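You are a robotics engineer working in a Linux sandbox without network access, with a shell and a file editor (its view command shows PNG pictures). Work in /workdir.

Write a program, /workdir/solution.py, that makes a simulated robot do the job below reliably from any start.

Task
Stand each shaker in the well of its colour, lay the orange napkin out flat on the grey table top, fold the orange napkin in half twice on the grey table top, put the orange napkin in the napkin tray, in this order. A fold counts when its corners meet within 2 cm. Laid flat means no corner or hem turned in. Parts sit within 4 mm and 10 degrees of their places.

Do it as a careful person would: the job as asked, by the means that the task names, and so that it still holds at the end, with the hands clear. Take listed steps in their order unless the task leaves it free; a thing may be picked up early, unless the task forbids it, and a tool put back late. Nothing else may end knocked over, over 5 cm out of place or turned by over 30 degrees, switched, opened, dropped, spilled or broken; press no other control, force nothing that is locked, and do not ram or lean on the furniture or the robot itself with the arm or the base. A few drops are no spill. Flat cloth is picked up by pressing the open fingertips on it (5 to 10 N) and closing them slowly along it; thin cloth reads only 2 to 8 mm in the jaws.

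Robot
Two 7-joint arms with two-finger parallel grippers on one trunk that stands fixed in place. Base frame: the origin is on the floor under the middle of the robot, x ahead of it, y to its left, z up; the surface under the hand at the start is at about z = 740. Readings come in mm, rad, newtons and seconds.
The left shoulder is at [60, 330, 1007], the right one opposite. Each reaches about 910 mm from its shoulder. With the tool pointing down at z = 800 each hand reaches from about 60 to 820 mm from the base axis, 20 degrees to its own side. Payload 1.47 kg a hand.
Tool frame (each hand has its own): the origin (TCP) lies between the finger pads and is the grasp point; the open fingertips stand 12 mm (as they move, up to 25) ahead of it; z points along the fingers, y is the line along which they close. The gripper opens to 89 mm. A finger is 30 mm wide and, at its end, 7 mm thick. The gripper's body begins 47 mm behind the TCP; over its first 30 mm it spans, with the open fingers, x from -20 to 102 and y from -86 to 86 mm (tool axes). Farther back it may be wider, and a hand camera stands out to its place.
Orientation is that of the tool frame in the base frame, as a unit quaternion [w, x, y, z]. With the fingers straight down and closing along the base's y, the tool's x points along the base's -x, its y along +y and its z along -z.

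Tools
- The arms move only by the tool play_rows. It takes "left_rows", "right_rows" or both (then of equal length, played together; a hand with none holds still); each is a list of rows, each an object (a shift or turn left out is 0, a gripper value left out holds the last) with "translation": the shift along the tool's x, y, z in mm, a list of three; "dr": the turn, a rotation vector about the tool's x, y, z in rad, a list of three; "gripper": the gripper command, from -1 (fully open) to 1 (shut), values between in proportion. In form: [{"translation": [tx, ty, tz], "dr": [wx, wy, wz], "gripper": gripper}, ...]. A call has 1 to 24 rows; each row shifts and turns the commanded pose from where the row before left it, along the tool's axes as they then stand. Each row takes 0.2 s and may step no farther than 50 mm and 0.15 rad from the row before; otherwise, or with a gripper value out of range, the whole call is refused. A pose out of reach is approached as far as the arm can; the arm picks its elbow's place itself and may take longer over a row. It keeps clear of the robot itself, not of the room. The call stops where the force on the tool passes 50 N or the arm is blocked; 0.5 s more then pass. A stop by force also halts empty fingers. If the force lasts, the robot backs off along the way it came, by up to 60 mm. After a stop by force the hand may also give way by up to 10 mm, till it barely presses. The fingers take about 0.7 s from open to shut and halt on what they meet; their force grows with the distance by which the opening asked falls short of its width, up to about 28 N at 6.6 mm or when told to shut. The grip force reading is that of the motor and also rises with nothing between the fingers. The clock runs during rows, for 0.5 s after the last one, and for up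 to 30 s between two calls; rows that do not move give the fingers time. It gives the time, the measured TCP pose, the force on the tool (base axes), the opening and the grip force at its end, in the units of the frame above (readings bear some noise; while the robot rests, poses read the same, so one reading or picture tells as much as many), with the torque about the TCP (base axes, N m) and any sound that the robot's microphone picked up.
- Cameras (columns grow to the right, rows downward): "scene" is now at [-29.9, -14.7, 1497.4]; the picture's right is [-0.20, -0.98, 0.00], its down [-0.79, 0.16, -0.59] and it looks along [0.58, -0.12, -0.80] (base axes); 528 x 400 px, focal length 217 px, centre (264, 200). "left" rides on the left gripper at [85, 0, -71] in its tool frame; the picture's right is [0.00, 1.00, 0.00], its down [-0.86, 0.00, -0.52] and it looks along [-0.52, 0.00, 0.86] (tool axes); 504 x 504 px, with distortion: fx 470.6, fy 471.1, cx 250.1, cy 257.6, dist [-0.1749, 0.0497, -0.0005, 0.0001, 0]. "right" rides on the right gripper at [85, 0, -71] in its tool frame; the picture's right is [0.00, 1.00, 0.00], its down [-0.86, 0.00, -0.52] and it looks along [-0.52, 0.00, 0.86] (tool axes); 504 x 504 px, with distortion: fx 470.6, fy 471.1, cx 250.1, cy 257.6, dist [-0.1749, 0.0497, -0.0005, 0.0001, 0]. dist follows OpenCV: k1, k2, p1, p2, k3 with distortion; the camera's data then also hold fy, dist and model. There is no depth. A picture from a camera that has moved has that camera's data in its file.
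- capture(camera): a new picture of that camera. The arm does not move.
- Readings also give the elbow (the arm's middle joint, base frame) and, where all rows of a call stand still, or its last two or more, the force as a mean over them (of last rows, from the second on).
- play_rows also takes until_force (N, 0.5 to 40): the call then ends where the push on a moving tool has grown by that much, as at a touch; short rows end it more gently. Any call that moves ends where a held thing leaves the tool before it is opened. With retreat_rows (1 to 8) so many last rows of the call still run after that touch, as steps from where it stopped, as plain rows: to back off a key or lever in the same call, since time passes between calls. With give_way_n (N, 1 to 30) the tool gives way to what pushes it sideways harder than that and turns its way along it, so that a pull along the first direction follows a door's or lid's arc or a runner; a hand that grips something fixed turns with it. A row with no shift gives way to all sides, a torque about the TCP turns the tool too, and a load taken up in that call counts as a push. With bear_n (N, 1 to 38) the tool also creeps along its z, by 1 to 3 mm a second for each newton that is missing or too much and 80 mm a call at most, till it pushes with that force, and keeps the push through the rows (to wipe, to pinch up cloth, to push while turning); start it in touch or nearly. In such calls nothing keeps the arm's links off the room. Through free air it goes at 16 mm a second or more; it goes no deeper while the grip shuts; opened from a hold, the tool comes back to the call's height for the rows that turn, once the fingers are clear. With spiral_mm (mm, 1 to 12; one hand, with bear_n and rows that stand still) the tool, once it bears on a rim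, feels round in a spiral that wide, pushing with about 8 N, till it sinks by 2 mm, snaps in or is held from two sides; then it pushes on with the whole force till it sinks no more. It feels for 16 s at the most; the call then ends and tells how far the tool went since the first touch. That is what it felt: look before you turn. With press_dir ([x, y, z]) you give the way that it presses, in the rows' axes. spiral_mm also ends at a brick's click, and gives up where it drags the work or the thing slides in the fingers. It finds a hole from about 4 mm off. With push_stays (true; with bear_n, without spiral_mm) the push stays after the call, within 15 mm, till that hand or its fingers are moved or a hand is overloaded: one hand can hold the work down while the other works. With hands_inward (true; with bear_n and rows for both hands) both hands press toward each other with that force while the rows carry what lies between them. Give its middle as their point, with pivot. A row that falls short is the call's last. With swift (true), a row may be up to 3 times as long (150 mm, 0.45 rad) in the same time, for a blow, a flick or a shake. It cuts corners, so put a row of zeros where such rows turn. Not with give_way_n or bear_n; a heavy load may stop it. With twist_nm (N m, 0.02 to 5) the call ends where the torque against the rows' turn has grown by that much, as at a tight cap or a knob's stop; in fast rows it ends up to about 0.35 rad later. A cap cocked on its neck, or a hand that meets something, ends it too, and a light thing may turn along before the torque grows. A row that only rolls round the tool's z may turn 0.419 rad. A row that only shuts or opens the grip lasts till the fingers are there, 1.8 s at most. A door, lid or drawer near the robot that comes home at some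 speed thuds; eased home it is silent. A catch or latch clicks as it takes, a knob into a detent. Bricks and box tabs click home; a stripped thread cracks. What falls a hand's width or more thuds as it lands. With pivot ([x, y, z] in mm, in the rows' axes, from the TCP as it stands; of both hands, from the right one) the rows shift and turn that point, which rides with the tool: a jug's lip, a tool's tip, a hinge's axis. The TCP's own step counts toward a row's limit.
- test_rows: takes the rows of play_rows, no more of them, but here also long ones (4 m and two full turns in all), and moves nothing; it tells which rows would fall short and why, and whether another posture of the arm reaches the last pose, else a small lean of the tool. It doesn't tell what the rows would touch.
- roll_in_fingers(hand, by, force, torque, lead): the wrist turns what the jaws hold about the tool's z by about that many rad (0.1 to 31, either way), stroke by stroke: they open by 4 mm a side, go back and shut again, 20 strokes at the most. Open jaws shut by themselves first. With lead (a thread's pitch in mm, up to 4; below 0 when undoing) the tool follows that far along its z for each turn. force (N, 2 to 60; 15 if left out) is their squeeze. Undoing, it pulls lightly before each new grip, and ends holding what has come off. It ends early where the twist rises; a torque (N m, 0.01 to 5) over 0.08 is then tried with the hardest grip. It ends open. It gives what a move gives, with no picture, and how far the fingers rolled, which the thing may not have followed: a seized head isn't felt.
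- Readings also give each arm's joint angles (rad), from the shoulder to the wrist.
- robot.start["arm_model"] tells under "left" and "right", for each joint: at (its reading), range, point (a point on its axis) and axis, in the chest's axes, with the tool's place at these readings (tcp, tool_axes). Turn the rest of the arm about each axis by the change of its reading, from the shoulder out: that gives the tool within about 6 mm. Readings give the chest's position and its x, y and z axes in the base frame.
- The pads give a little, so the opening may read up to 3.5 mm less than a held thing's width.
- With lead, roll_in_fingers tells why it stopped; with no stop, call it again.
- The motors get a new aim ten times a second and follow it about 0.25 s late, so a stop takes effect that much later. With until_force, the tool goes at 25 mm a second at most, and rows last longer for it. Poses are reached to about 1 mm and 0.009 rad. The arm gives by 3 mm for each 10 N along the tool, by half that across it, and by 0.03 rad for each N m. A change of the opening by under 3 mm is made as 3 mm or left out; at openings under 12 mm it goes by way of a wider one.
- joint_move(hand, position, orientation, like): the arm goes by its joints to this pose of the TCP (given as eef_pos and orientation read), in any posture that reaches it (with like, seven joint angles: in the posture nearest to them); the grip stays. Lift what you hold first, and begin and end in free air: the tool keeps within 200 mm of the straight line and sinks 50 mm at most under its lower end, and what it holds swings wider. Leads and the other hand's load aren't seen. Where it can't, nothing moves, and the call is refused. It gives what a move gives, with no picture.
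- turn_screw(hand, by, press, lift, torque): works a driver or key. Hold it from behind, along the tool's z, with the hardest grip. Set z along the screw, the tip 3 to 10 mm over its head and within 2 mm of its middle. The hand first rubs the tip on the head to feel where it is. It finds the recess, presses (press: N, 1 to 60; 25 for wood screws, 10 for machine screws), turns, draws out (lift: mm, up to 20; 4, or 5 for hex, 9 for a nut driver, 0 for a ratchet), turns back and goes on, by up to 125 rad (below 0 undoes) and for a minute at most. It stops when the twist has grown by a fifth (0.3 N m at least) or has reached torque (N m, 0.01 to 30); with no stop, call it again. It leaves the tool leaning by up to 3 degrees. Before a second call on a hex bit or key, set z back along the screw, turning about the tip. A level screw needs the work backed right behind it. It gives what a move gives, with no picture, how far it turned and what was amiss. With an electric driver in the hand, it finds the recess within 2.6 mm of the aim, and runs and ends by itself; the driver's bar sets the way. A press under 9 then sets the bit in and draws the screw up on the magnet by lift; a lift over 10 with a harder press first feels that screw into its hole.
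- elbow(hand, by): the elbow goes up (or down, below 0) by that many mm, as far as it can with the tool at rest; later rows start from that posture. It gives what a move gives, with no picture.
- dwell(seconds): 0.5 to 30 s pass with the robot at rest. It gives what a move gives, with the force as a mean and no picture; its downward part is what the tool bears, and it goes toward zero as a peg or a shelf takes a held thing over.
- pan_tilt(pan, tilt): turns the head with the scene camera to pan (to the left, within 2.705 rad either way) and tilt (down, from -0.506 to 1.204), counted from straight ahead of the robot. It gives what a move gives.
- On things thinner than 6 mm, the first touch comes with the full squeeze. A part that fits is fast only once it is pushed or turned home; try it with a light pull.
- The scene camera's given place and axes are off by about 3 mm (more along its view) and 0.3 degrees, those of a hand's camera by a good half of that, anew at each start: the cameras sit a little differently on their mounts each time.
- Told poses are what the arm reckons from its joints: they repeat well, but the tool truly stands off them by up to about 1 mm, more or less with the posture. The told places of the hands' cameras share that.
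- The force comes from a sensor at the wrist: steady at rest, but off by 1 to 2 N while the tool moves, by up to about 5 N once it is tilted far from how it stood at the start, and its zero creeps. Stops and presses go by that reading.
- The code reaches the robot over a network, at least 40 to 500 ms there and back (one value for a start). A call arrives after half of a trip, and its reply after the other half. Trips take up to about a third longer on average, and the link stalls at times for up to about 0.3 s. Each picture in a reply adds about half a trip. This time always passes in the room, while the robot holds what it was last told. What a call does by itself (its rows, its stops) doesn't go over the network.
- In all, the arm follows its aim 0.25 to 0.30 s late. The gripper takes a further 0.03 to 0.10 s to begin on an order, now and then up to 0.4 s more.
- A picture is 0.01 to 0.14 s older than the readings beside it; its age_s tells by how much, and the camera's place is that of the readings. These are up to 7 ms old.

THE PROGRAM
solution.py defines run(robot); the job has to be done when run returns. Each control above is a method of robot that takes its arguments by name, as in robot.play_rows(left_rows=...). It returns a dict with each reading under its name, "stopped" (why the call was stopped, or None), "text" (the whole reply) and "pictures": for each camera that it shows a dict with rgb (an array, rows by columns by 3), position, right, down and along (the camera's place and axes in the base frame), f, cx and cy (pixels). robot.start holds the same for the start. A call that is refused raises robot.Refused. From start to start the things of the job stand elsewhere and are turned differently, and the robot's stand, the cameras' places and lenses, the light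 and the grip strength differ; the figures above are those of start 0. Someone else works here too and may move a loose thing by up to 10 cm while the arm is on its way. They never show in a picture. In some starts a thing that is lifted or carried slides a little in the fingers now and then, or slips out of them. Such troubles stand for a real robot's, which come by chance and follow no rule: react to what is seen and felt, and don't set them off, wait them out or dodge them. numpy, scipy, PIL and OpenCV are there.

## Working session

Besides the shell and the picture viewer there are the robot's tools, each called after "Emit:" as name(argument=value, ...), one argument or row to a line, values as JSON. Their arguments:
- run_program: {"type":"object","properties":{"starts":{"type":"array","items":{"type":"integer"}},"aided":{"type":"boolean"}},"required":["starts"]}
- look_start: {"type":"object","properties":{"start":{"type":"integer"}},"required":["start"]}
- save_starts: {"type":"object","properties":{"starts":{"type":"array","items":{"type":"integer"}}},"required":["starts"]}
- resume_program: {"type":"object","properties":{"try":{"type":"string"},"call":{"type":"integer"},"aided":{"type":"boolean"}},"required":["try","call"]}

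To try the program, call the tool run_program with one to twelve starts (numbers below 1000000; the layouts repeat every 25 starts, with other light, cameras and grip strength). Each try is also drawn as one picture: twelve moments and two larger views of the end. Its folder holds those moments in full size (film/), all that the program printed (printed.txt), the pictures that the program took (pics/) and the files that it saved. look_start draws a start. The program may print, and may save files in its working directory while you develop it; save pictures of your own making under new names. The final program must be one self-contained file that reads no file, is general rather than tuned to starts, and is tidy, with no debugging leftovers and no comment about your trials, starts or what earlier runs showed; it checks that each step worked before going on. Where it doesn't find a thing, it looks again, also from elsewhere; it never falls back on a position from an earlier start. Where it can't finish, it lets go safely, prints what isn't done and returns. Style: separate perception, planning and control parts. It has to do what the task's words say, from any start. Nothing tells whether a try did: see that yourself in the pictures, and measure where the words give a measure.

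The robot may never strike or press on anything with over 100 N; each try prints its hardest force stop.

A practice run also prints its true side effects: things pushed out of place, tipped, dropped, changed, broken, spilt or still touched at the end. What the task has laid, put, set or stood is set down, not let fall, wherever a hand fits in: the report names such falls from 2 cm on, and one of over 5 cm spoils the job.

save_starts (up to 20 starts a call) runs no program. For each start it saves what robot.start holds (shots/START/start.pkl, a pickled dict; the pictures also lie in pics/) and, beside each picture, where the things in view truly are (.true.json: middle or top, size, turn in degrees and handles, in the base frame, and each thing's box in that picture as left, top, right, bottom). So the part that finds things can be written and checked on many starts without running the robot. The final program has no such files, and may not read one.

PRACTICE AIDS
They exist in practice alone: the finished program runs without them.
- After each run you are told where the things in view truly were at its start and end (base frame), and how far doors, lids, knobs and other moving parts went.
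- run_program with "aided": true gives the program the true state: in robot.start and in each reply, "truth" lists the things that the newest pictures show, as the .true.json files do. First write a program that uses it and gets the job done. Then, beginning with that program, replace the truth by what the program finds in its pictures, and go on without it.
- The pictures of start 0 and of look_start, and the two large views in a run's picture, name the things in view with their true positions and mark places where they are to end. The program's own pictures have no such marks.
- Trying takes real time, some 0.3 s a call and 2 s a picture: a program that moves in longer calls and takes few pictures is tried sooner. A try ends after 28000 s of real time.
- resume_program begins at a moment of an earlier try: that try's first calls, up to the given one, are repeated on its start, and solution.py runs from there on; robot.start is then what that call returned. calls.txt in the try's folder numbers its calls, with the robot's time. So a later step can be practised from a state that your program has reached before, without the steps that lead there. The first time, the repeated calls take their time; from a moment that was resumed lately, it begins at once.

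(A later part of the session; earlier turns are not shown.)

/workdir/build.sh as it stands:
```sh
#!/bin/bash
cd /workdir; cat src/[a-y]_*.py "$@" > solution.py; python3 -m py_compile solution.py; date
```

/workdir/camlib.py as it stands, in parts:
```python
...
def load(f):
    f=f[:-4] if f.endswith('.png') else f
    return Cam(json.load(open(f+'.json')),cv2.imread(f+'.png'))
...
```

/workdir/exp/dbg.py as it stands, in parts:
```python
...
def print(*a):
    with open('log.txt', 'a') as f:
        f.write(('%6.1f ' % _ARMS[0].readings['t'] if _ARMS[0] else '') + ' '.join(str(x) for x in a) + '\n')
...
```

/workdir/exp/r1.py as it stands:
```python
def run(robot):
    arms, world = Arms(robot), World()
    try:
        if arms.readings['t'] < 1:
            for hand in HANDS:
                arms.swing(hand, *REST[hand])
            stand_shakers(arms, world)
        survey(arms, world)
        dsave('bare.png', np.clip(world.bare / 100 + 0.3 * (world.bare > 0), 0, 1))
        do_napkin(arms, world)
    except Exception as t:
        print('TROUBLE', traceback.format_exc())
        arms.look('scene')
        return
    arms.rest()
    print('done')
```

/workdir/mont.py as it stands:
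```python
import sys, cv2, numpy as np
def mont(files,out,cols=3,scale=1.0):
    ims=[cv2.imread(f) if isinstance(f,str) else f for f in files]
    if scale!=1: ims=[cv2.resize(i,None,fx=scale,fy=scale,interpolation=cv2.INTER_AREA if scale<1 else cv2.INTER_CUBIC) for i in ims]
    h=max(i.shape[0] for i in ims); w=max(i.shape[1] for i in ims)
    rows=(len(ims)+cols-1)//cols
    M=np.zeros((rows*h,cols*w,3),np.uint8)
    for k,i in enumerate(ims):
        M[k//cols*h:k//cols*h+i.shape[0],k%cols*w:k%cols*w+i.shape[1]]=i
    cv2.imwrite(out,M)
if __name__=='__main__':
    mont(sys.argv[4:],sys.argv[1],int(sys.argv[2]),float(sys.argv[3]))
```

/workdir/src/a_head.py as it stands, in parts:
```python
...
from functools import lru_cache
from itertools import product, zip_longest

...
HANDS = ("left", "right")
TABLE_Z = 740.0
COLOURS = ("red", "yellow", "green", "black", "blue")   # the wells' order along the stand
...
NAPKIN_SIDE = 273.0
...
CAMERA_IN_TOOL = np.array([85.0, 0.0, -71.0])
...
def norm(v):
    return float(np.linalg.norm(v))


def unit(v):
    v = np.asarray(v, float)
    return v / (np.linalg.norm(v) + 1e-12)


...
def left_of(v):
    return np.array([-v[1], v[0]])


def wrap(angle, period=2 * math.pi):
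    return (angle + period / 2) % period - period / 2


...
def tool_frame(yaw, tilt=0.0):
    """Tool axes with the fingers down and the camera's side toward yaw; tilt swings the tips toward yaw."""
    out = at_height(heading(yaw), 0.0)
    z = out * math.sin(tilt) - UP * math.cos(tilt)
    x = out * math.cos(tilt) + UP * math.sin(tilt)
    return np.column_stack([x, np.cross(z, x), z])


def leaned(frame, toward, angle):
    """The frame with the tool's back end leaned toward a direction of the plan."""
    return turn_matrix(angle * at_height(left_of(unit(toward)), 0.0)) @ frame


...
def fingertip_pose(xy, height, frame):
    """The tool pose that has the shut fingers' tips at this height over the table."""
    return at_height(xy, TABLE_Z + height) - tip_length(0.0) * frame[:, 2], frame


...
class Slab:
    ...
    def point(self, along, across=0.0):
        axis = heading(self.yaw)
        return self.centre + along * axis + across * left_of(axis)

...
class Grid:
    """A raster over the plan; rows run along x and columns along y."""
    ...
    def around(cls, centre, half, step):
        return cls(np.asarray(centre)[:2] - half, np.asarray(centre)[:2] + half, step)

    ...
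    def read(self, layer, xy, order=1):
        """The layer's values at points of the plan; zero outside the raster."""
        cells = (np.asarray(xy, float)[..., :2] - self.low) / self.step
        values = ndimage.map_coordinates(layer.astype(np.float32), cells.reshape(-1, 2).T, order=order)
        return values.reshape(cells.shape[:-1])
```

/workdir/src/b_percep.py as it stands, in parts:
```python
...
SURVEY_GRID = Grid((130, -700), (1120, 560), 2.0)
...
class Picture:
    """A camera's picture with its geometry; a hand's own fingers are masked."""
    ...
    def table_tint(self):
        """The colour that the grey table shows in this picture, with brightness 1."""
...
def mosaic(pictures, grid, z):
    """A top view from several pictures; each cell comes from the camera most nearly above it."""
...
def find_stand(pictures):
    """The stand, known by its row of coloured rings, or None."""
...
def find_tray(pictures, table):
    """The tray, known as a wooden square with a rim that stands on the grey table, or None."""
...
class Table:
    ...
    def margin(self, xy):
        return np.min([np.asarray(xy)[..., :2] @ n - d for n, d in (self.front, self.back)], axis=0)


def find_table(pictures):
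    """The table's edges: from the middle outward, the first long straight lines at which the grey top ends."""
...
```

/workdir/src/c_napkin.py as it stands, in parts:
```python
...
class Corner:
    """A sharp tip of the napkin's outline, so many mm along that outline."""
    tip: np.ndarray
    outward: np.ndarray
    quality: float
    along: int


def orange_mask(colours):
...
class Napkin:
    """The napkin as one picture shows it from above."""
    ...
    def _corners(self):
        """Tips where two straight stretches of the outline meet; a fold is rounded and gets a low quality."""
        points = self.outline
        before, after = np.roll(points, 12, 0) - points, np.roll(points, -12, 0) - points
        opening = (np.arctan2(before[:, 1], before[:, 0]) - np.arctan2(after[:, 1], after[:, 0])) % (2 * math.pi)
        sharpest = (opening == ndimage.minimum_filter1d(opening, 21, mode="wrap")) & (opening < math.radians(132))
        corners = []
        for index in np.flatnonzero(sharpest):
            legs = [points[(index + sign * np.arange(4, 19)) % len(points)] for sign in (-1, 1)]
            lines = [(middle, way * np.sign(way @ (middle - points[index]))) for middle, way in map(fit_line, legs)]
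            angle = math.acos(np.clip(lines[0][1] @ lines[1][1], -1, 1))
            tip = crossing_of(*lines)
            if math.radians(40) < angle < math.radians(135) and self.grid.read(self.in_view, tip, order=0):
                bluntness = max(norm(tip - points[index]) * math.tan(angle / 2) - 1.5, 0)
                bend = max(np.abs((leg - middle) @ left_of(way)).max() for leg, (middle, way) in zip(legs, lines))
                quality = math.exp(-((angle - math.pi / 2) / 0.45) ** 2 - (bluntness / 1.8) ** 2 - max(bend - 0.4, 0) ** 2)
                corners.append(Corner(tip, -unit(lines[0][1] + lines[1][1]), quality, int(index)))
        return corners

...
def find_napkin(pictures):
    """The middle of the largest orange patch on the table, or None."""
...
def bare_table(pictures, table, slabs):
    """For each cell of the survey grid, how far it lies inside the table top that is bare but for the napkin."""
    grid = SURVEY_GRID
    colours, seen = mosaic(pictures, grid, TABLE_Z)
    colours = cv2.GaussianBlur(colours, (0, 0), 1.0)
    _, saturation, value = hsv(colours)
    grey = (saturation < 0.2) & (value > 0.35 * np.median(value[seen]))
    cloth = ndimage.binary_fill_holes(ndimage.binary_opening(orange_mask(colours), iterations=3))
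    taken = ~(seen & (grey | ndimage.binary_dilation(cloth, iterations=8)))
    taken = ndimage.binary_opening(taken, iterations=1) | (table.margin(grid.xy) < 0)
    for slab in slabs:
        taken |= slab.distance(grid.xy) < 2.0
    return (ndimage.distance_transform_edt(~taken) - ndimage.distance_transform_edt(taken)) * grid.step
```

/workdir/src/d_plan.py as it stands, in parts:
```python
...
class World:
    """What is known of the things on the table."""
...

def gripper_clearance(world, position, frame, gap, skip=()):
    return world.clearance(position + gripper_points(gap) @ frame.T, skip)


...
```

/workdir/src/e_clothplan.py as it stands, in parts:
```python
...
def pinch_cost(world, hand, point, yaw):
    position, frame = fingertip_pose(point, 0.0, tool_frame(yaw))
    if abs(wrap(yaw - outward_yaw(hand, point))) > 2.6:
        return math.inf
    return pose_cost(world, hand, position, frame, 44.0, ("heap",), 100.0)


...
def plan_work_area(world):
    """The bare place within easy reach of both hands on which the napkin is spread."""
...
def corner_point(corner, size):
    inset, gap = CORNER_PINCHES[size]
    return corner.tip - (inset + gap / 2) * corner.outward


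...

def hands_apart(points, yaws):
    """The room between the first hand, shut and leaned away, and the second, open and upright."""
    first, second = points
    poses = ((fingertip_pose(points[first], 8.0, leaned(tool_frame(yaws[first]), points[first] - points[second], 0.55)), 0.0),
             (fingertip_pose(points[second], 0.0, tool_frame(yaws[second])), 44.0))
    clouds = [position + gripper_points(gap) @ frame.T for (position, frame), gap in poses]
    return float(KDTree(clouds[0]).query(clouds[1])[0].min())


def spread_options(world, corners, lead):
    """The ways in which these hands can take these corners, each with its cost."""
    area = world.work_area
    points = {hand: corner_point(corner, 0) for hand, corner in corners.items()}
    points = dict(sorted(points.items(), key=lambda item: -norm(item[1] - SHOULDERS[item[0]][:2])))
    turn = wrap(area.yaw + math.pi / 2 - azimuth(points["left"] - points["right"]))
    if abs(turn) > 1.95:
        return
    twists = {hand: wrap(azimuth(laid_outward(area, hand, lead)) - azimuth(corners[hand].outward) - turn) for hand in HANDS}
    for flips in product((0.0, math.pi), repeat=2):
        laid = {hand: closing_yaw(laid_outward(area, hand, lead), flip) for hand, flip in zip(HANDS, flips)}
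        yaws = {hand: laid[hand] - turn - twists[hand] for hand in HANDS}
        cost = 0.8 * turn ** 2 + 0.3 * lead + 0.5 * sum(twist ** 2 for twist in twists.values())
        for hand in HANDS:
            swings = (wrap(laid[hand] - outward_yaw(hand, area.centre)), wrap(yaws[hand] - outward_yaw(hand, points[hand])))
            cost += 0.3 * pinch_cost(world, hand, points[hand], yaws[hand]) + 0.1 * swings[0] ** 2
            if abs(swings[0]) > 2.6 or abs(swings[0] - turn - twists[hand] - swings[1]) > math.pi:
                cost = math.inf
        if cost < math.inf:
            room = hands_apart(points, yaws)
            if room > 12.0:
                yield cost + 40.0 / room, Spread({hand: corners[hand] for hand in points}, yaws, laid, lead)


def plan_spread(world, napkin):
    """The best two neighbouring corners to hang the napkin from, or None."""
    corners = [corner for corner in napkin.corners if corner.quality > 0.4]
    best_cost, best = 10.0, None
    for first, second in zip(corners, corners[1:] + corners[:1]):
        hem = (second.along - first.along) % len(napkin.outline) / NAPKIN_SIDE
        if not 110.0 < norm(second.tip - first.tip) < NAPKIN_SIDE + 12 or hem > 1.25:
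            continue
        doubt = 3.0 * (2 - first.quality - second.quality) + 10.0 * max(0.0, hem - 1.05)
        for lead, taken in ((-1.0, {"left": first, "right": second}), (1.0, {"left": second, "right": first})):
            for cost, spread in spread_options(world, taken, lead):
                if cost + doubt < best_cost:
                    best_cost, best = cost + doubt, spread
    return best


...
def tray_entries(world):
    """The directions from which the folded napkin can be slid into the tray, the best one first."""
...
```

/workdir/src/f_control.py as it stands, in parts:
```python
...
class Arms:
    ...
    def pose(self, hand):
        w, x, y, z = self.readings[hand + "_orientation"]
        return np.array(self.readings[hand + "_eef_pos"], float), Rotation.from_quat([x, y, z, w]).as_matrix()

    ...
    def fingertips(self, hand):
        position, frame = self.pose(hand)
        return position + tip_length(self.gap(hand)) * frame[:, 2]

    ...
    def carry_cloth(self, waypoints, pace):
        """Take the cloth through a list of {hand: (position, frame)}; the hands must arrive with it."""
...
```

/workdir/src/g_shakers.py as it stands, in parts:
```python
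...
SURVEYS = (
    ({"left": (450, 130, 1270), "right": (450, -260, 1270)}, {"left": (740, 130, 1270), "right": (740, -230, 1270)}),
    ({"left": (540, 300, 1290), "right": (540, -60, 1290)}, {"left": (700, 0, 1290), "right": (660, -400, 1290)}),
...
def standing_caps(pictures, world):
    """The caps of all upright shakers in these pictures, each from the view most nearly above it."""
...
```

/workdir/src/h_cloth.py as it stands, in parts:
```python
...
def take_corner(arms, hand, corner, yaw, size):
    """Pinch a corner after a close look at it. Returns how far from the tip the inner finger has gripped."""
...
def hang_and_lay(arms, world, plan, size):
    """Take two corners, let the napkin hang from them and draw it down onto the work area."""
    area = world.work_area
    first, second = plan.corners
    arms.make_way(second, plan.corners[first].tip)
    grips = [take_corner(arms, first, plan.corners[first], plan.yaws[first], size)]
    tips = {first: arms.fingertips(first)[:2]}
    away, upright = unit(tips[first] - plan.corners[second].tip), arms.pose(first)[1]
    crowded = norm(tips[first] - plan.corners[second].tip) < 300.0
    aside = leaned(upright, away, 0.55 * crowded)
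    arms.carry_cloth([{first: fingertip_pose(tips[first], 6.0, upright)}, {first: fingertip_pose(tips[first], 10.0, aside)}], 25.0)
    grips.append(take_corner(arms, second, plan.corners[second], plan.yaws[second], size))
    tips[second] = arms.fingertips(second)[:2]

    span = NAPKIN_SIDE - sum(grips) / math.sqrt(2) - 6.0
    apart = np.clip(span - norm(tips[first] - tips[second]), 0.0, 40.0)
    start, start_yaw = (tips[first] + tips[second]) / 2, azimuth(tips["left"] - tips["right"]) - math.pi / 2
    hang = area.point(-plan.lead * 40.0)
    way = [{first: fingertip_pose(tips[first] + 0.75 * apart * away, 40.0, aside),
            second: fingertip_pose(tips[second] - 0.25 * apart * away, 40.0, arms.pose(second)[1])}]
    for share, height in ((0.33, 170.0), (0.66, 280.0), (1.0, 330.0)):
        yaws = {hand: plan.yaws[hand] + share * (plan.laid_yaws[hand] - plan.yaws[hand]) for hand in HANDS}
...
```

```bash
cd /workdir && cat > offl.py <<'EOF'
import json, glob, cv2, numpy as np, os, time
for _f in sorted(glob.glob('/workdir/src/[a-y]_*.py')): exec(compile(open(_f).read(), _f, 'exec'))
np.set_printoptions(suppress=True, precision=1, linewidth=250, legacy='1.25')
def loadpic(f,gap=89,tint=None):
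    f=f[:-4] if f.endswith('.png') else f
    d=json.load(open(f+'.json')); d['rgb']=cv2.imread(f+'.png')[...,::-1]
    tool=None
    if 'scene' not in f:
        C=np.array([[0,1,0],[-0.856,0,-0.517],[-0.517,0,0.856]]); A=np.array([d['right'],d['down'],d['along']])
        R=A.T@C; tool=(np.array(d['position'])-R@CAMERA_IN_TOOL,R)
    p=Picture(d,tool,gap)
    p.rgb/= (p.table_tint() if tint is None else tint).astype(np.float32)
    return p
def truth(s):
    T={}
    for c in ('scene','left','right'):
        for th in json.load(open(f'/workdir/shots/{s%25}/pics/000_{c}.true.json'))['things']:
            T[th['name']+('_top' if 'top' in th else '')]=th
    return T
NAMES=dict(zip(COLOURS,['paprika shaker','garlic shaker','parsley shaker','pepper shaker','sea salt shaker']))
def save(f,im):
    im=np.asarray(im)
    if im.dtype!=np.uint8: im=(np.clip(im,0,1)*255).astype(np.uint8)
    if im.ndim==3: im=im[...,::-1]
    cv2.imwrite(f,im[::-1,::-1])
def draw_napkin(n, label=''):
    im=(np.clip(n.colours,0,1)*255).astype(np.uint8)[::-1,::-1,::-1].copy()
    def px(p):
        c=(np.array(p[:2])-n.grid.low)/n.grid.step
        return int(round((n.grid.shape[1]-1-c[1]))),int(round((n.grid.shape[0]-1-c[0])))
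    for p in n.outline[::4]: cv2.circle(im,px(p),0,(255,255,0),-1)
    for c in n.corners:
        cv2.line(im,px(c.tip+4*c.outward),px(c.tip+15*c.outward),(0,255,0) if c.quality>.4 else (0,0,255),1)
        cv2.putText(im,'%d'%(c.quality*100),px(c.tip+22*c.outward+[0,8]),0,0.4,(0,0,0),1)
    r0, c0 = np.array(px(n.outline.max(0) + 45))[::-1].clip(0); r1, c1 = np.array(px(n.outline.min(0) - 45))[::-1]
    im = im[r0:r1, c0:c1].copy()
    cv2.putText(im, label, (2, 12), 0, 0.45, (255, 0, 0), 1)
    return im
def survey_pics(run):
    fs=sorted(glob.glob(f'/workdir/runs/{run}/pics/*_left.png')+glob.glob(f'/workdir/runs/{run}/pics/*_right.png'))
    fs=[f for f in fs if not os.path.basename(f).startswith('000')]
    return [loadpic(f) for f in fs[:4]]
EOF
cat > t3.py <<'EOF'
from offl import *
from mont import mont
ims=[]
for run in ['007_start1','007_start2','007_start3','007_start5','007_start9','007_start12','007_start18','007_start23','010_start0','010_start4']:
    P=survey_pics(run)
    w=World(); w.table=find_table(P); w.stand=find_stand(P); w.tray=find_tray(P,w.table)
    w.napkin=find_napkin(P)
    t0=time.time()
    w.bare=bare_table(P,w.table,[s for s in (w.stand,w.tray) if s])
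    # pretend the shakers are gone
    caps=standing_caps(P,w)
    taken=w.bare<=0
    for c in caps: taken&=np.linalg.norm(SURVEY_GRID.xy-c[:2],axis=-1)>50
    w.bare=(ndimage.distance_transform_edt(~taken) - ndimage.distance_transform_edt(taken))*2
    w.work_area=plan_work_area(w)
    t1=time.time()
    n=Napkin(P[1],Grid.around(w.napkin,290,1.0))
    plan=plan_spread(w,n)
    print(run,w.work_area.centre,w.work_area.yaw,w.napkin,n.cut_off,'t %.1f %.1f'%(t1-t0,time.time()-t1), w.tray and np.degrees(tray_entries(w)))
    if plan: print('    ',{h:(c.tip,int(np.degrees(plan.yaws[h])),int(np.degrees(plan.laid_yaws[h]))) for h,c in plan.corners.items()},plan.lead)
    ims.append(draw_napkin(n,run))
mont(ims,'m0.png',5,1.0)
EOF
python3 t3.py
```

```text
007_start1 [434. -92.] 0.0 [ 394.8 -371.3] True t 1.2 0.1 [ -2.4 -92.4 177.6  87.6]
     {'left': (array([ 298.9, -300.2]), 3, -45), 'right': (array([ 449.1, -258.5]), 150, 45)} 1.0
007_start2 [ 458. -100.] 0.0 [ 359.8 -341.4] False t 1.2 0.1 [   0. -180.  -90.   90.]
     {'left': (array([ 289.1, -278.2]), 200, 225), 'right': (array([ 278. , -426.2]), -9, -45)} -1.0
007_start3 [ 466. -108.] 0.0 [ 374.8 -333.3] False t 1.2 0.1 [ -3. 177. -93.  87.]
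     {'left': (array([ 271.4, -250.4]), 198, 225), 'right': (array([ 289.4, -403.4]), -2, -45)} -1.0
007_start5 [ 466. -108.] 0.0 [ 388.5 -342.5] False t 1.3 0.1 [   0.  -90. -180.   90.]
     {'left': (array([ 311.2, -257.8]), -2, -45), 'right': (array([ 462.9, -256.9]), 141, 45)} 1.0
007_start9 [354.   4.] 0.0 [ 393.9 -360.4] False t 1.2 0.1 [   1.5 -178.5  -88.5   91.5]
     {'left': (array([ 412. , -259.5]), 2, -45), 'right': (array([ 413.1, -467.1]), -10, 45)} 1.0
007_start12 [ 410. -212.] 0.17453292519943295 [ 374.1 -398.7] True t 1.1 0.1 [-180.    0.  -90.   90.]
007_start18 [490. 108.] 0.0 [ 472.  -139.7] False t 1.1 0.1 [   0. -180.  -90.   90.]
     {'left': (array([392.6, -48. ]), 13, 45), 'right': (array([ 373. , -211.6]), -18, -45)} -1.0
007_start23 [482.  52.] 0.0 [ 472.7 -203. ] False t 1.1 0.1 [ -1.7 -91.7 178.3  88.3]
     {'left': (array([493.1, -85.5]), 7, 45), 'right': (array([ 407.1, -154.3]), -8, 135)} -1.0
010_start0 [ 466. -108.] 0.0 [ 351.4 -367.3] True t 1.1 0.1 [   0.  -90. -180.   90.]
     {'left': (array([ 395.8, -248. ]), -16, 45), 'right': (array([ 278.3, -293.8]), -15, 135)} -1.0
010_start4 [458. -84.] -0.17453292519943295 [ 355.6 -362.3] True t 1.1 0.1 [   0. -180.  -90.   90.]
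     {'left': (array([ 382.8, -259.9]), -13, -54), 'right': (array([ 395.3, -455.7]), 4, 35)} 1.0
```

View /workdir/m0.png

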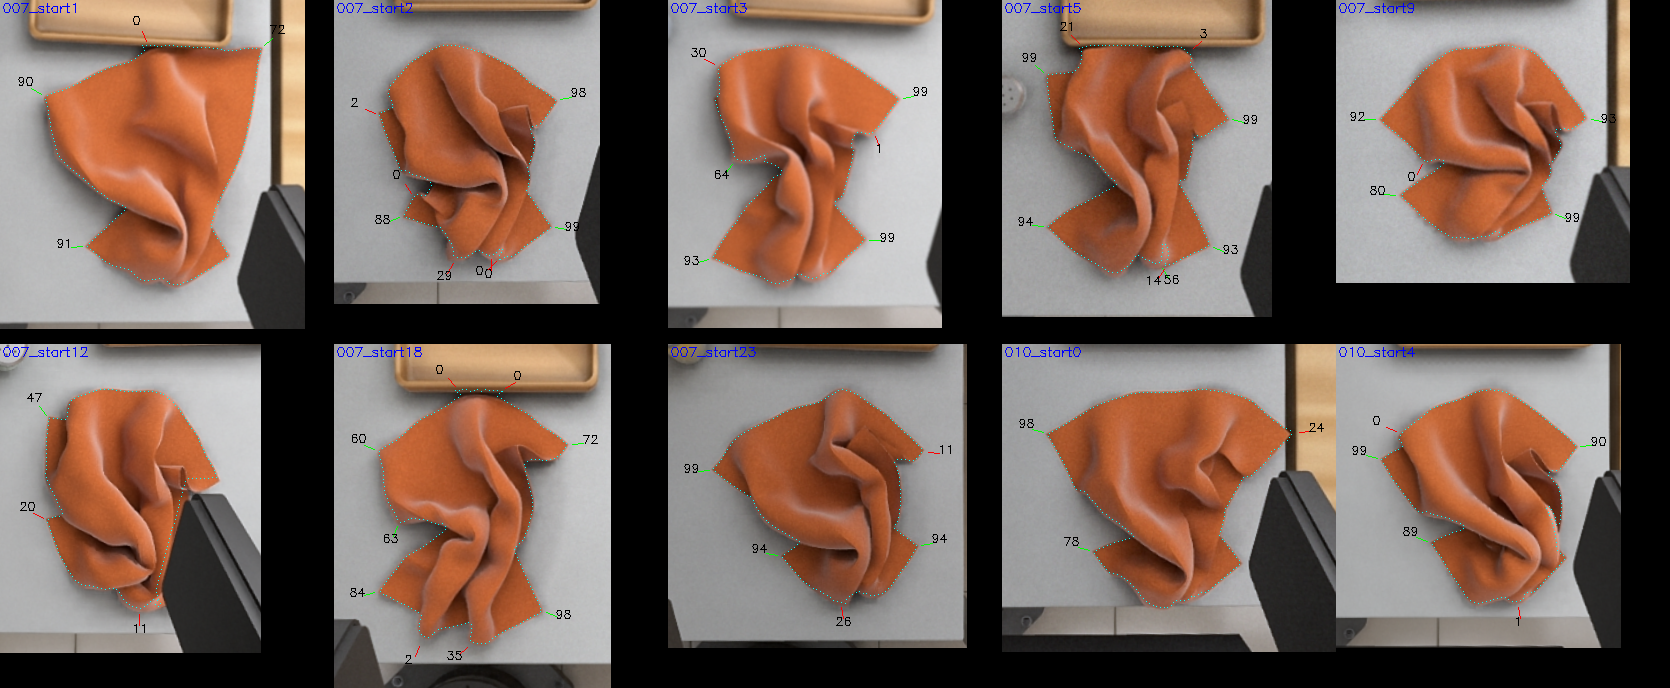

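```bash
cd /workdir && cat > t4.py <<'EOF'
from offl import *
from mont import mont
ims=[]
for run in ['007_start2','007_start9','007_start12','007_start18']:
    P=survey_pics(run)
    w=World(); w.table=find_table(P); w.stand=find_stand(P); w.tray=find_tray(P,w.table)
    w.bare=bare_table(P,w.table,[s for s in (w.stand,w.tray) if s])
    col,seen=mosaic(P,SURVEY_GRID,TABLE_Z)
    col[w.bare<=0]*=np.array([0.6,0.6,1.0],np.float32)*0.7
    ims.append((np.clip(col,0,1)*255).astype(np.uint8)[::-1,::-1,::-1].copy())
mont(ims,'m0.png',2,1.0)
EOF
python3 t4.py; grep -m3 -i "joint" runs/012_start2/calls.txt | cut -c1-300; head -c 1200 runs/012_start2/calls.txt
```

```text
1 3.2 s joint_move
2 6.6 s joint_move
1 3.2 s joint_move
2 6.6 s joint_move
3 7.0 s capture
4 9.7 s play_rows
5 10.0 s capture
6 10.6 s capture
7 13.6 s play_rows
8 14.0 s capture
9 14.5 s capture
10 19.8 s play_rows
11 22.9 s play_rows
12 23.2 s capture
13 24.5 s play_rows
14 27.6 s play_rows
15 29.6 s play_rows
16 29.9 s capture
17 32.8 s play_rows
18 33.2 s capture
19 34.9 s play_rows
20 36.4 s play_rows
21 37.9 s play_rows
22 39.4 s play_rows
23 41.8 s play_rows
24 43.3 s play_rows
25 44.8 s play_rows
26 49.2 s play_rows
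27 52.6 s play_rows
28 53.0 s capture
29 54.3 s play_rows
30 57.4 s play_rows
31 59.3 s play_rows
32 59.7 s capture
33 63.0 s play_rows
34 63.4 s capture
35 64.9 s play_rows
36 66.4 s play_rows
37 67.9 s play_rows
38 69.7 s play_rows
39 73.1 s play_rows
40 74.4 s play_rows
41 75.9 s play_rows
42 78.8 s play_rows
43 79.2 s capture
44 80.6 s play_rows
45 83.7 s play_rows
46 85.8 s play_rows
47 86.2 s capture
48 89.5 s play_rows
49 90.0 s capture
50 91.7 s play_rows
51 93.2 s play_rows
52 94.7 s play_rows
53 96.2 s play_rows
54 98.5 s play_rows
55 99.8 s play_rows
56 101.3 s play_rows
57 104.5 s play_rows
58 104.9 s capture
59 106.3 s play_rows
60 109.4 s play_rows
61 111.3 s play_rows
62 111.7 s capt
```

View /workdir/m0.png

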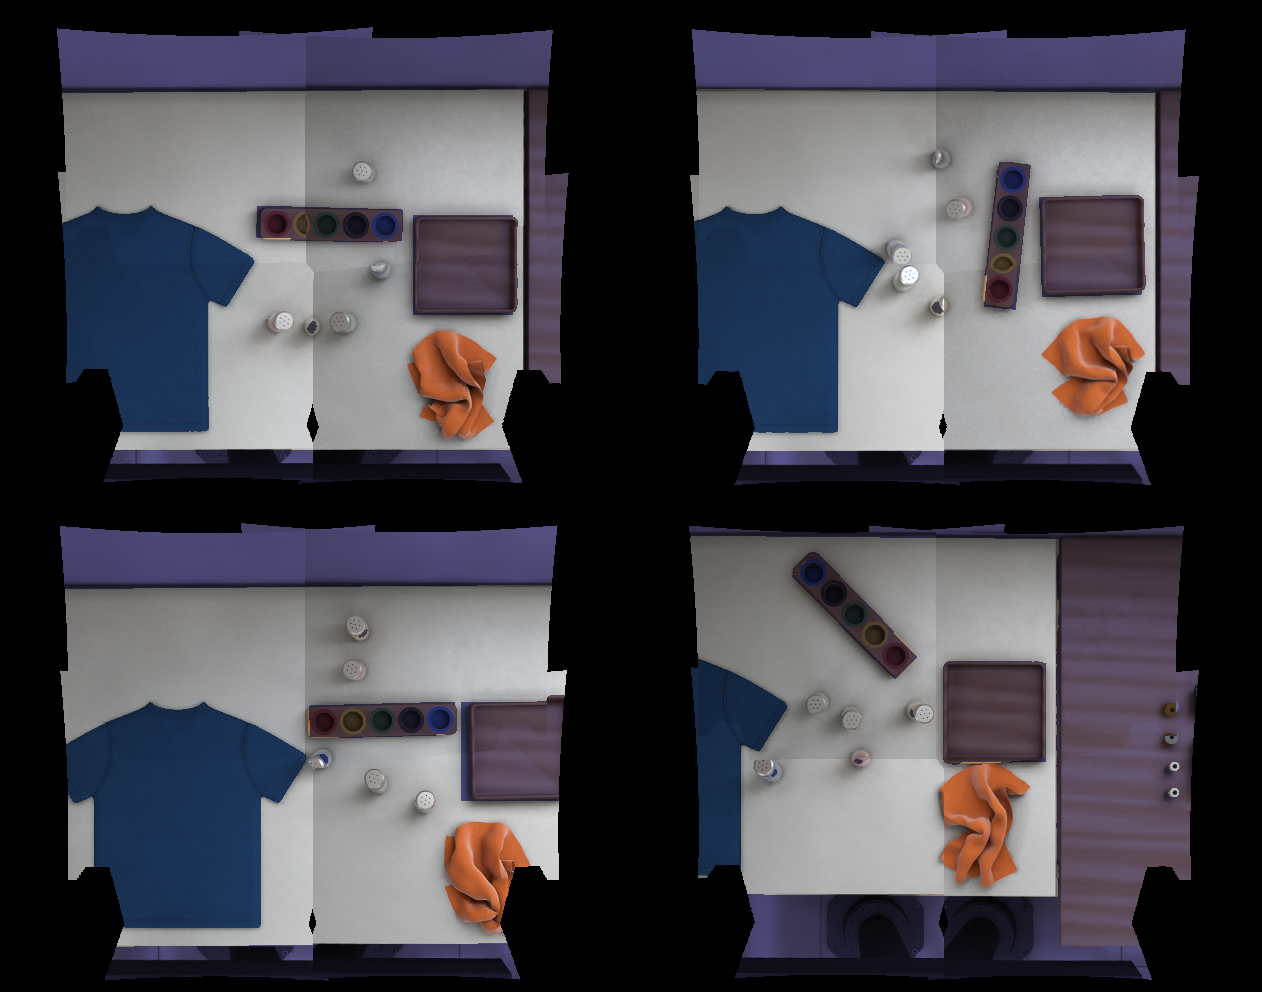

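```bash
cd /workdir && python3 - <<'EOF'
p='/workdir/src/c_napkin.py'; s=open(p).read()
s=s.replace('''    taken = ~(seen & (grey | ndimage.binary_dilation(cloth, iterations=8)))
    taken = ndimage.binary_opening(taken, iterations=1) | (table.margin(grid.xy) < 0)
''','''    taken = ndimage.binary_opening(seen & ~grey & ~ndimage.binary_dilation(cloth, iterations=8))
    taken |= ndimage.binary_opening(~seen, iterations=12) | (table.margin(grid.xy) < 0)
''')
s=s.replace('''    quality: float
    along: int
''','''    quality: float
    along: int
    bared: float        # how far both hems run straight from the tip
''')
s=s.replace('''                corners.append(Corner(tip, -unit(lines[0][1] + lines[1][1]), quality, int(index)))
''','''                strays = [np.abs((points[(index + sign * np.arange(4, 60)) % len(points)] - middle) @ left_of(way))
                          for sign, (middle, way) in zip((-1, 1), lines)]
                bared = 4.0 + np.argmax(np.append(np.maximum(*strays) > 5.0, True))
                corners.append(Corner(tip, -unit(lines[0][1] + lines[1][1]), quality, int(index), bared))
''')
open(p,'w').write(s)
p='/workdir/src/e_clothplan.py'; s=open(p).read()
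s=s.replace('''    for first, second in zip(corners, corners[1:] + corners[:1]):
        hem = (second.along - first.along) % len(napkin.outline) / NAPKIN_SIDE
        if not 110.0 < norm(second.tip - first.tip) < NAPKIN_SIDE + 12 or hem > 1.25:
            continue
        doubt = 3.0 * (2 - first.quality - second.quality) + 10.0 * max(0.0, hem - 1.05)
''','''    for first, second in permutations(corners, 2):
        along = [(corner.along - first.along) % len(napkin.outline) / NAPKIN_SIDE for corner in corners]
        hem = (second.along - first.along) % len(napkin.outline) / NAPKIN_SIDE
        if not 110.0 < norm(second.tip - first.tip) < NAPKIN_SIDE + 12 or hem > 1.25:
            continue
        doubt = 10.0 * max(0.0, hem - 1.05) + sum(3.0 * c.quality ** 4 for c, at in zip(corners, along) if 0 < at < hem)
        doubt += sum(3.0 * (1 - c.quality) + max(0.0, 45.0 - c.bared) / 12.0 for c in (first, second))
''')
s=s.replace('''            cost += 0.3 * pinch_cost(world, hand, points[hand], yaws[hand]) + 0.1 * swings[0] ** 2
''','''            cost += 0.15 * pinch_cost(world, hand, points[hand], yaws[hand]) + 0.15 * wrap(laid[hand]) ** 2
''')
s=s.replace("yield cost + 40.0 / room,","yield cost + 20.0 / room,").replace("0.8 * turn ** 2 + 0.3 * lead","1.0 * turn ** 2 + 0.6 * lead")
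open(p,'w').write(s)
p='/workdir/src/a_head.py'; s=open(p).read()
s=s.replace("import product, zip_longest","import permutations, product, zip_longest")
open(p,'w').write(s)
p='/workdir/src/g_shakers.py'; s=open(p).read()
s=s.replace('''({"left": (450, 130, 1270), "right": (450, -260, 1270)}, {"left": (740, 130, 1270), "right": (740, -230, 1270)}),''','''({"left": (410, 110, 1270), "right": (410, -310, 1270)}, {"left": (720, 110, 1270), "right": (700, -320, 1270)}),''')
open(p,'w').write(s)
EOF
sed -i 's/^    ims.append(draw_napkin(n,run))/    print("      ",[(c.tip,round(c.quality,2),c.bared) for c in n.corners if c.quality>.4])/; /^mont/d' t3.py; python3 t3.py
```

```text
007_start1 [386. -76.] 0.0 [ 394.8 -371.3] True t 1.2 0.1 [ -2.4 -92.4 177.6  87.6]
     {'left': (array([ 298.9, -300.2]), 3, -45), 'right': (array([ 449.1, -258.5]), 150, 45)} 1.0
       [(array([ 497.1, -474.9]), 0.73, 60.0), (array([ 449.1, -258.5]), 0.9, 59.0), (array([ 298.9, -300.2]), 0.92, 42.0)]
007_start2 [394. -92.] 0.0 [ 359.8 -341.4] False t 1.2 0.1 [   0. -180.  -90.   90.]
     {'left': (array([ 289.1, -278.2]), 20, 45), 'right': (array([ 278. , -426.2]), -9, -45)} -1.0
       [(array([ 278. , -426.2]), 1.0, 50.0), (array([ 404.6, -431.8]), 0.99, 36.0), (array([ 289.1, -278.2]), 0.89, 30.0)]
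007_start3 [386. -92.] 0.0 [ 374.8 -333.3] False t 1.1 0.1 [ -3. 177. -93.  87.]
     {'left': (array([ 271.4, -250.4]), 18, 45), 'right': (array([ 289.4, -403.4]), -2, -45)} -1.0
       [(array([ 289.4, -403.4]), 1.0, 52.0), (array([ 430.5, -436.9]), 1.0, 49.0), (array([ 368.2, -273.2]), 0.64, 39.0), (array([ 271.4, -250.4]), 0.93, 60.0)]
007_start5 [394. -92.] 0.0 [ 388.5 -342.5] False t 1.5 0.1 [   0.  -90. -180.   90.]
     {'left': (array([ 311.2, -257.8]), -2, 45), 'right': (array([ 292.1, -420. ]), -21, -45)} -1.0
       [(array([ 272.8, -370.5]), 0.56, 28.0), (array([ 292.1, -420. ]), 0.94, 57.0), (array([ 418.8, -438.5]), 1.0, 53.0), (array([ 462.9, -256.9]), 1.0, 34.0), (array([ 311.2, -257.8]), 0.95, 46.0)]
007_start9 [354.   4.] 0.0 [ 393.9 -360.4] False t 1.3 0.1 [   1.5 -178.5  -88.5   91.5]
     {'left': (array([ 336.1, -279.6]), -2, 45), 'right': (array([ 318.1, -431.9]), -21, -45)} -1.0
       [(array([ 318.1, -431.9]), 1.0, 33.0), (array([ 413.1, -467.1]), 0.94, 27.0), (array([ 412. , -259.5]), 0.92, 60.0), (array([ 336.1, -279.6]), 0.8, 60.0)]
007_start12 [ 394. -196.] 0.0 [ 374.1 -398.7] True t 1.3 0.1 [-180.    0.  -90.   90.]
       [(array([ 440.3, -331.1]), 0.47, 22.0)]
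007_start18 [490. 108.] 0.0 [ 472.  -139.7] False t 1.1 0.1 [   0. -180.  -90.   90.]
     {'left': (array([392.6, -48. ]), 13, 45), 'right': (array([ 373. , -211.6]), -18, -45)} -1.0
       [(array([ 373. , -211.6]), 0.98, 60.0), (array([ 539.3, -238.1]), 0.73, 26.0), (array([533.3, -47.9]), 0.6, 60.0), (array([461.9, -68.8]), 0.64, 28.0), (array([392.6, -48. ]), 0.85, 52.0)]
007_start23 [482.  52.] 0.0 [ 472.7 -203. ] False t 1.2 0.1 [ -1.7 -91.7 178.3  88.3]
     {'left': (array([493.1, -85.5]), 7, 45), 'right': (array([ 407.1, -154.3]), -8, 135)} -1.0
       [(array([ 416.7, -290.4]), 0.94, 35.0), (array([493.1, -85.5]), 1.0, 57.0), (array([ 407.1, -154.3]), 0.95, 27.0)]
010_start0 [ 394. -100.] 0.0 [ 351.4 -367.3] True t 1.2 0.1 [   0.  -90. -180.   90.]
     {'left': (array([ 395.8, -248. ]), -16, 45), 'right': (array([ 278.3, -293.8]), -15, 135)} -1.0
       [(array([ 395.8, -248. ]), 0.98, 60.0), (array([ 278.3, -293.8]), 0.79, 33.0)]
010_start4 [ 394. -100.] 0.0 [ 355.6 -362.3] True t 1.1 0.1 [   0. -180.  -90.   90.]
     {'left': (array([ 382.8, -259.9]), -13, -45), 'right': (array([ 395.3, -455.7]), 4, 45)} 1.0
       [(array([ 395.3, -455.7]), 0.9, 35.0), (array([ 382.8, -259.9]), 1.0, 30.0), (array([ 299.9, -310. ]), 0.9, 43.0)]
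```

```bash
cd /workdir && cat > t5.py <<'EOF'
from offl import *
for d in (90,100,115,130):
    print(d, hands_apart({'left':np.array([300.,-300]),'right':np.array([290.,-300-d])},{'left':0.3,'right':-0.15}))
EOF
python3 t5.py; python3 - <<'EOF'
p='/workdir/src/e_clothplan.py'; s=open(p).read()
s=s.replace('''    poses = ((fingertip_pose(points[first], 8.0, leaned(tool_frame(yaws[first]), points[first] - points[second], 0.55)), 0.0),
''','''    poses = ((aside_pose(points[first], tool_frame(yaws[first]), points[second]), 0.0),
''')
s=s.replace('''def hands_apart(''','''def aside_pose(point, frame, other):
    """The pose in which a hand that has pinched here leaves room for a pinch at the other point."""
    away, span = unit(point - other), norm(point - other)
    lean = np.interp(span, (150.0, 260.0), (0.55, 0.0))
    return fingertip_pose(point + np.clip(118.0 - span, 0.0, 25.0) * away, 10.0, leaned(frame, away, lean))


def hands_apart(''')
s=s.replace("shut and leaned away, and","shut and moved aside, and")
open(p,'w').write(s)
p='/workdir/src/h_cloth.py'; s=open(p).read()
s=s.replace('''    tips = {first: arms.fingertips(first)[:2]}
    away, upright = unit(tips[first] - plan.corners[second].tip), arms.pose(first)[1]
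    crowded = norm(tips[first] - plan.corners[second].tip) < 300.0
    aside = leaned(upright, away, 0.55 * crowded)
    arms.carry_cloth([{first: fingertip_pose(tips[first], 6.0, upright)}, {first: fingertip_pose(tips[first], 10.0, aside)}], 25.0)
    grips.append(take_corner(arms, second, plan.corners[second], plan.yaws[second], size))
    tips[second] = arms.fingertips(second)[:2]
''','''    point, upright = arms.fingertips(first)[:2], arms.pose(first)[1]
    arms.carry_cloth([{first: fingertip_pose(point, 6.0, upright)},
                      {first: aside_pose(point, upright, corner_point(plan.corners[second], size))}], 25.0)
    grips.append(take_corner(arms, second, plan.corners[second], plan.yaws[second], size))
    tips = {hand: arms.fingertips(hand)[:2] for hand in HANDS}
    away, aside = unit(tips[first] - tips[second]), arms.pose(first)[1]
''')
open(p,'w').write(s)
EOF
python3 t3.py | grep -A1 start23; ./build.sh exp/dbg.py exp/r1.py
```

```text
90 3.0426355212447214
100 11.54188122055218
115 26.26019093968253
130 41.03978492920045
007_start23 [482.  52.] 0.0 [ 472.7 -203. ] False t 1.6 0.1 [ -1.7 -91.7 178.3  88.3]
     {'left': (array([ 407.1, -154.3]), -8, 45), 'right': (array([ 416.7, -290.4]), 10, -45)} -1.0
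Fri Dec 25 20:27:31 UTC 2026
```

Emit:
run_program(
  starts=[1,3,5,6],
  aided=true,
)

```text
start 1: the program ran to its end; ended at 75 s after 46 calls; force stops 0; side effects: none; picture: runs/024_start1/film.png
truly, at the start (base frame, mm): cruet stand middle [817.0, -14.0, 751.0], turned 105.0 degrees; paprika shaker middle [675.0, -194.0, 772.0], turned -58.0 degrees; garlic shaker middle [471.0, -95.0, 772.0], turned 173.0 degrees; parsley shaker middle [412.0, 44.0, 772.0], turned -62.0 degrees; pepper shaker middle [517.0, -167.0, 772.0], turned -38.0 degrees; sea salt shaker middle [566.0, -36.0, 772.0], turned -143.0 degrees; orange napkin middle [370.0, -376.0, 753.0], its own corners [[298.0, -302.0, 741.0], [289.0, -447.0, 743.0], [497.0, -477.0, 749.0], [439.0, -286.0, 741.0]], 47% lying open; grey table top top [580.0, 175.0, 740.0], turned 90.0 degrees; napkin tray top [598.0, -348.0, 745.0], turned -93.0 degrees; napkin tray middle [598.0, -348.0, 752.0], turned -93.0 degrees; teal t-shirt middle [491.0, 310.0, 742.0], its own corners (two of the hem, then the upper outer ends) [[259.0, 144.0, 742.0], [259.0, 477.0, 742.0], [606.0, 563.0, 743.0], [606.0, 58.0, 743.0]], the middle of its top edge [694.0, 310.0, 742.0], 100% lying open
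truly, at the end (base frame, mm): cruet stand middle [817.0, -14.0, 751.0], turned 105.0 degrees; paprika shaker middle [846.0, -121.0, 780.0], turned -55.0 degrees; garlic shaker middle [471.0, -95.0, 772.0], turned 173.0 degrees; parsley shaker middle [816.0, -13.0, 780.0], turned -86.0 degrees; pepper shaker middle [578.0, -211.0, 772.0], turned -43.0 degrees; orange napkin middle [370.0, -376.0, 753.0], its own corners [[298.0, -302.0, 741.0], [289.0, -447.0, 743.0], [497.0, -477.0, 749.0], [439.0, -286.0, 741.0]], 47% lying open; grey table top top [580.0, 175.0, 740.0], turned 90.0 degrees; napkin tray top [598.0, -348.0, 745.0], turned -93.0 degrees; napkin tray middle [598.0, -348.0, 752.0], turned -93.0 degrees

start 3: the program ran to its end; ended at 331 s after 174 calls; force stops 0; side effects: none; picture: runs/024_start3/film.png
truly, at the start (base frame, mm): cruet stand middle [685.0, -105.0, 751.0], turned -90.0 degrees; paprika shaker middle [570.0, -19.0, 772.0], turned -158.0 degrees; garlic shaker middle [865.0, -95.0, 772.0], turned -122.0 degrees; parsley shaker middle [605.0, -84.0, 772.0], turned -32.0 degrees; pepper shaker middle [469.0, -112.0, 772.0], turned 122.0 degrees; sea salt shaker middle [503.0, -191.0, 772.0], turned -37.0 degrees; orange napkin middle [359.0, -329.0, 754.0], its own corners [[270.0, -247.0, 741.0], [290.0, -402.0, 743.0], [429.0, -437.0, 741.0], [431.0, -249.0, 741.0]], 40% lying open; grey table top top [580.0, 175.0, 740.0], turned 90.0 degrees; napkin tray top [605.0, -369.0, 745.0], turned -93.0 degrees; napkin tray middle [605.0, -369.0, 752.0], turned -93.0 degrees; teal t-shirt middle [491.0, 310.0, 742.0], its own corners (two of the hem, then the upper outer ends) [[259.0, 144.0, 742.0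], [259.0, 477.0, 742.0], [606.0, 563.0, 743.0], [606.0, 58.0, 743.0]], the middle of its top edge [694.0, 310.0, 742.0], 100% lying open
truly, at the end (base frame, mm): cruet stand middle [685.0, -105.0, 751.0], turned -90.0 degrees; paprika shaker middle [685.0, 8.0, 780.0], turned -160.0 degrees; garlic shaker middle [685.0, -48.0, 780.0], turned -68.0 degrees; parsley shaker middle [686.0, -104.0, 780.0], turned 4.0 degrees; pepper shaker middle [685.0, -161.0, 780.0], turned 159.0 degrees; sea salt shaker middle [686.0, -218.0, 780.0], turned 5.0 degrees; orange napkin middle [584.0, -378.0, 749.0], its own corners [[516.0, -317.0, 749.0], [516.0, -342.0, 767.0], [513.0, -332.0, 770.0], [512.0, -334.0, 770.0]], 26% lying open; grey table top top [580.0, 175.0, 740.0], turned 90.0 degrees; napkin tray top [605.0, -369.0, 745.0], turned -93.0 degrees; teal t-shirt middle [491.0, 310.0, 742.0], its own corners (two of the hem, then the upper outer ends) [[259.0, 144.0, 742.0], [259.0, 477.0, 742.0], [606.0, 563.0, 743.0], [606.0, 58.0, 743.0]], the middle of its top edge [694.0, 310.0, 742.0], 100% lying open; napkin tray middle [605.0, -369.0, 752.0], turned -93.0 degrees

start 5: the program ran to its end; ended at 380 s after 198 calls; force stops 0; side effects: none; picture: runs/024_start5/film.png
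truly, at the start (base frame, mm): cruet stand middle [729.0, -102.0, 751.0], turned -72.0 degrees; paprika shaker middle [466.0, 26.0, 772.0], turned 47.0 degrees; garlic shaker middle [541.0, -43.0, 772.0], turned -102.0 degrees; parsley shaker middle [533.0, 45.0, 772.0], turned -88.0 degrees; pepper shaker middle [444.0, -219.0, 772.0], turned 9.0 degrees; sea salt shaker middle [607.0, -13.0, 772.0], turned -79.0 degrees; orange napkin middle [377.0, -344.0, 755.0], its own corners [[311.0, -257.0, 741.0], [293.0, -422.0, 743.0], [419.0, -439.0, 745.0], [465.0, -257.0, 743.0]], 40% lying open; grey table top top [580.0, 175.0, 740.0], turned 90.0 degrees; napkin tray top [590.0, -370.0, 745.0], turned -90.0 degrees; napkin tray middle [590.0, -370.0, 752.0], turned -90.0 degrees; spacer sleeve middle [475.0, -715.0, 753.0], turned -90.0 degrees; thumb nut middle [535.0, -715.0, 748.0], turned 90.0 degrees; spacer sleeve middle [425.0, -715.0, 753.0], turned -90.0 degrees; teal t-shirt middle [491.0, 310.0, 742.0], its own corners (two of the hem, then the upper outer ends) [[259.0, 144.0, 742.0], [259.0, 477.0, 742.0], [606.0, 563.0, 743.0], [606.0, 58.0, 743.0]], the middle of its top edge [694.0, 310.0, 742.0], 100% lying open
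truly, at the end (base frame, mm): cruet stand middle [735.0, -97.0, 751.0], turned -74.0 degrees; paprika shaker middle [705.0, 11.0, 780.0], turned 47.0 degrees; garlic shaker middle [721.0, -43.0, 780.0], turned -116.0 degrees; parsley shaker middle [736.0, -96.0, 780.0], turned -110.0 degrees; pepper shaker middle [751.0, -150.0, 780.0], turned -55.0 degrees; sea salt shaker middle [766.0, -205.0, 780.0], turned -101.0 degrees; orange napkin middle [361.0, -20.0, 756.0], its own corners [[295.0, -53.0, 741.0], [460.0, 11.0, 743.0], [437.0, -30.0, 743.0], [309.0, -24.0, 746.0]], 26% lying open; grey table top top [580.0, 175.0, 740.0], turned 90.0 degrees; napkin tray top [590.0, -370.0, 745.0], turned -90.0 degrees; teal t-shirt middle [491.0, 310.0, 742.0], its own corners (two of the hem, then the upper outer ends) [[259.0, 144.0, 742.0], [259.0, 477.0, 742.0], [606.0, 563.0, 743.0], [606.0, 58.0, 743.0]], the middle of its top edge [694.0, 310.0, 742.0], 100% lying open

start 6: the program ran to its end; ended at 374 s after 207 calls; force stops 0; side effects: none; picture: runs/024_start6/film.png
truly, at the start (base frame, mm): cruet stand middle [757.0, 0.0, 751.0], turned -81.0 degrees; paprika shaker middle [654.0, -14.0, 772.0], turned 57.0 degrees; garlic shaker middle [537.0, -115.0, 772.0], turned -55.0 degrees; parsley shaker middle [447.0, 65.0, 772.0], turned -18.0 degrees; pepper shaker middle [499.0, -54.0, 772.0], turned -5.0 degrees; sea salt shaker middle [532.0, 37.0, 772.0], turned -165.0 degrees; orange napkin middle [372.0, -375.0, 754.0], its own corners [[322.0, -294.0, 741.0], [294.0, -443.0, 743.0], [432.0, -479.0, 741.0], [455.0, -282.0, 741.0]], 43% lying open; grey table top top [580.0, 175.0, 740.0], turned 90.0 degrees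; napkin tray top [590.0, -370.0, 745.0], turned -90.0 degrees; napkin tray middle [590.0, -370.0, 752.0], turned -90.0 degrees; teal t-shirt middle [491.0, 310.0, 742.0], its own corners (two of the hem, then the upper outer ends) [[259.0, 144.0, 742.0], [259.0, 477.0, 742.0], [606.0, 563.0, 743.0], [606.0, 58.0, 743.0]], the middle of its top edge [694.0, 310.0, 742.0], 100% lying open; spacer sleeve middle [475.0, -715.0, 753.0], turned -90.0 degrees; thumb nut middle [535.0, -715.0, 748.0], turned 90.0 degrees; spacer sleeve middle [425.0, -715.0, 753.0], turned -90.0 degrees; thumb nut middle [595.0, -715.0, 748.0], turned 90.0 degrees
truly, at the end (base frame, mm): cruet stand middle [758.0, 0.0, 751.0], turned -81.0 degrees; pepper shaker middle [767.0, -54.0, 780.0], turned -23.0 degrees; sea salt shaker middle [775.0, -109.0, 780.0], turned -126.0 degrees; orange napkin middle [410.0, -116.0, 742.0], its own corners [[262.0, 1.0, 743.0], [294.0, -267.0, 741.0], [492.0, -226.0, 741.0], [532.0, 34.0, 741.0]], 91% lying open; grey table top top [580.0, 175.0, 740.0], turned 90.0 degrees; napkin tray top [590.0, -370.0, 745.0], turned -90.0 degrees; napkin tray middle [590.0, -370.0, 752.0], turned -90.0 degrees; teal t-shirt middle [491.0, 310.0, 742.0], its own corners (two of the hem, then the upper outer ends) [[259.0, 144.0, 742.0], [259.0, 477.0, 742.0], [606.0, 563.0, 743.0], [606.0, 58.0, 743.0]], the middle of its top edge [694.0, 310.0, 742.0], 100% lying open
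```

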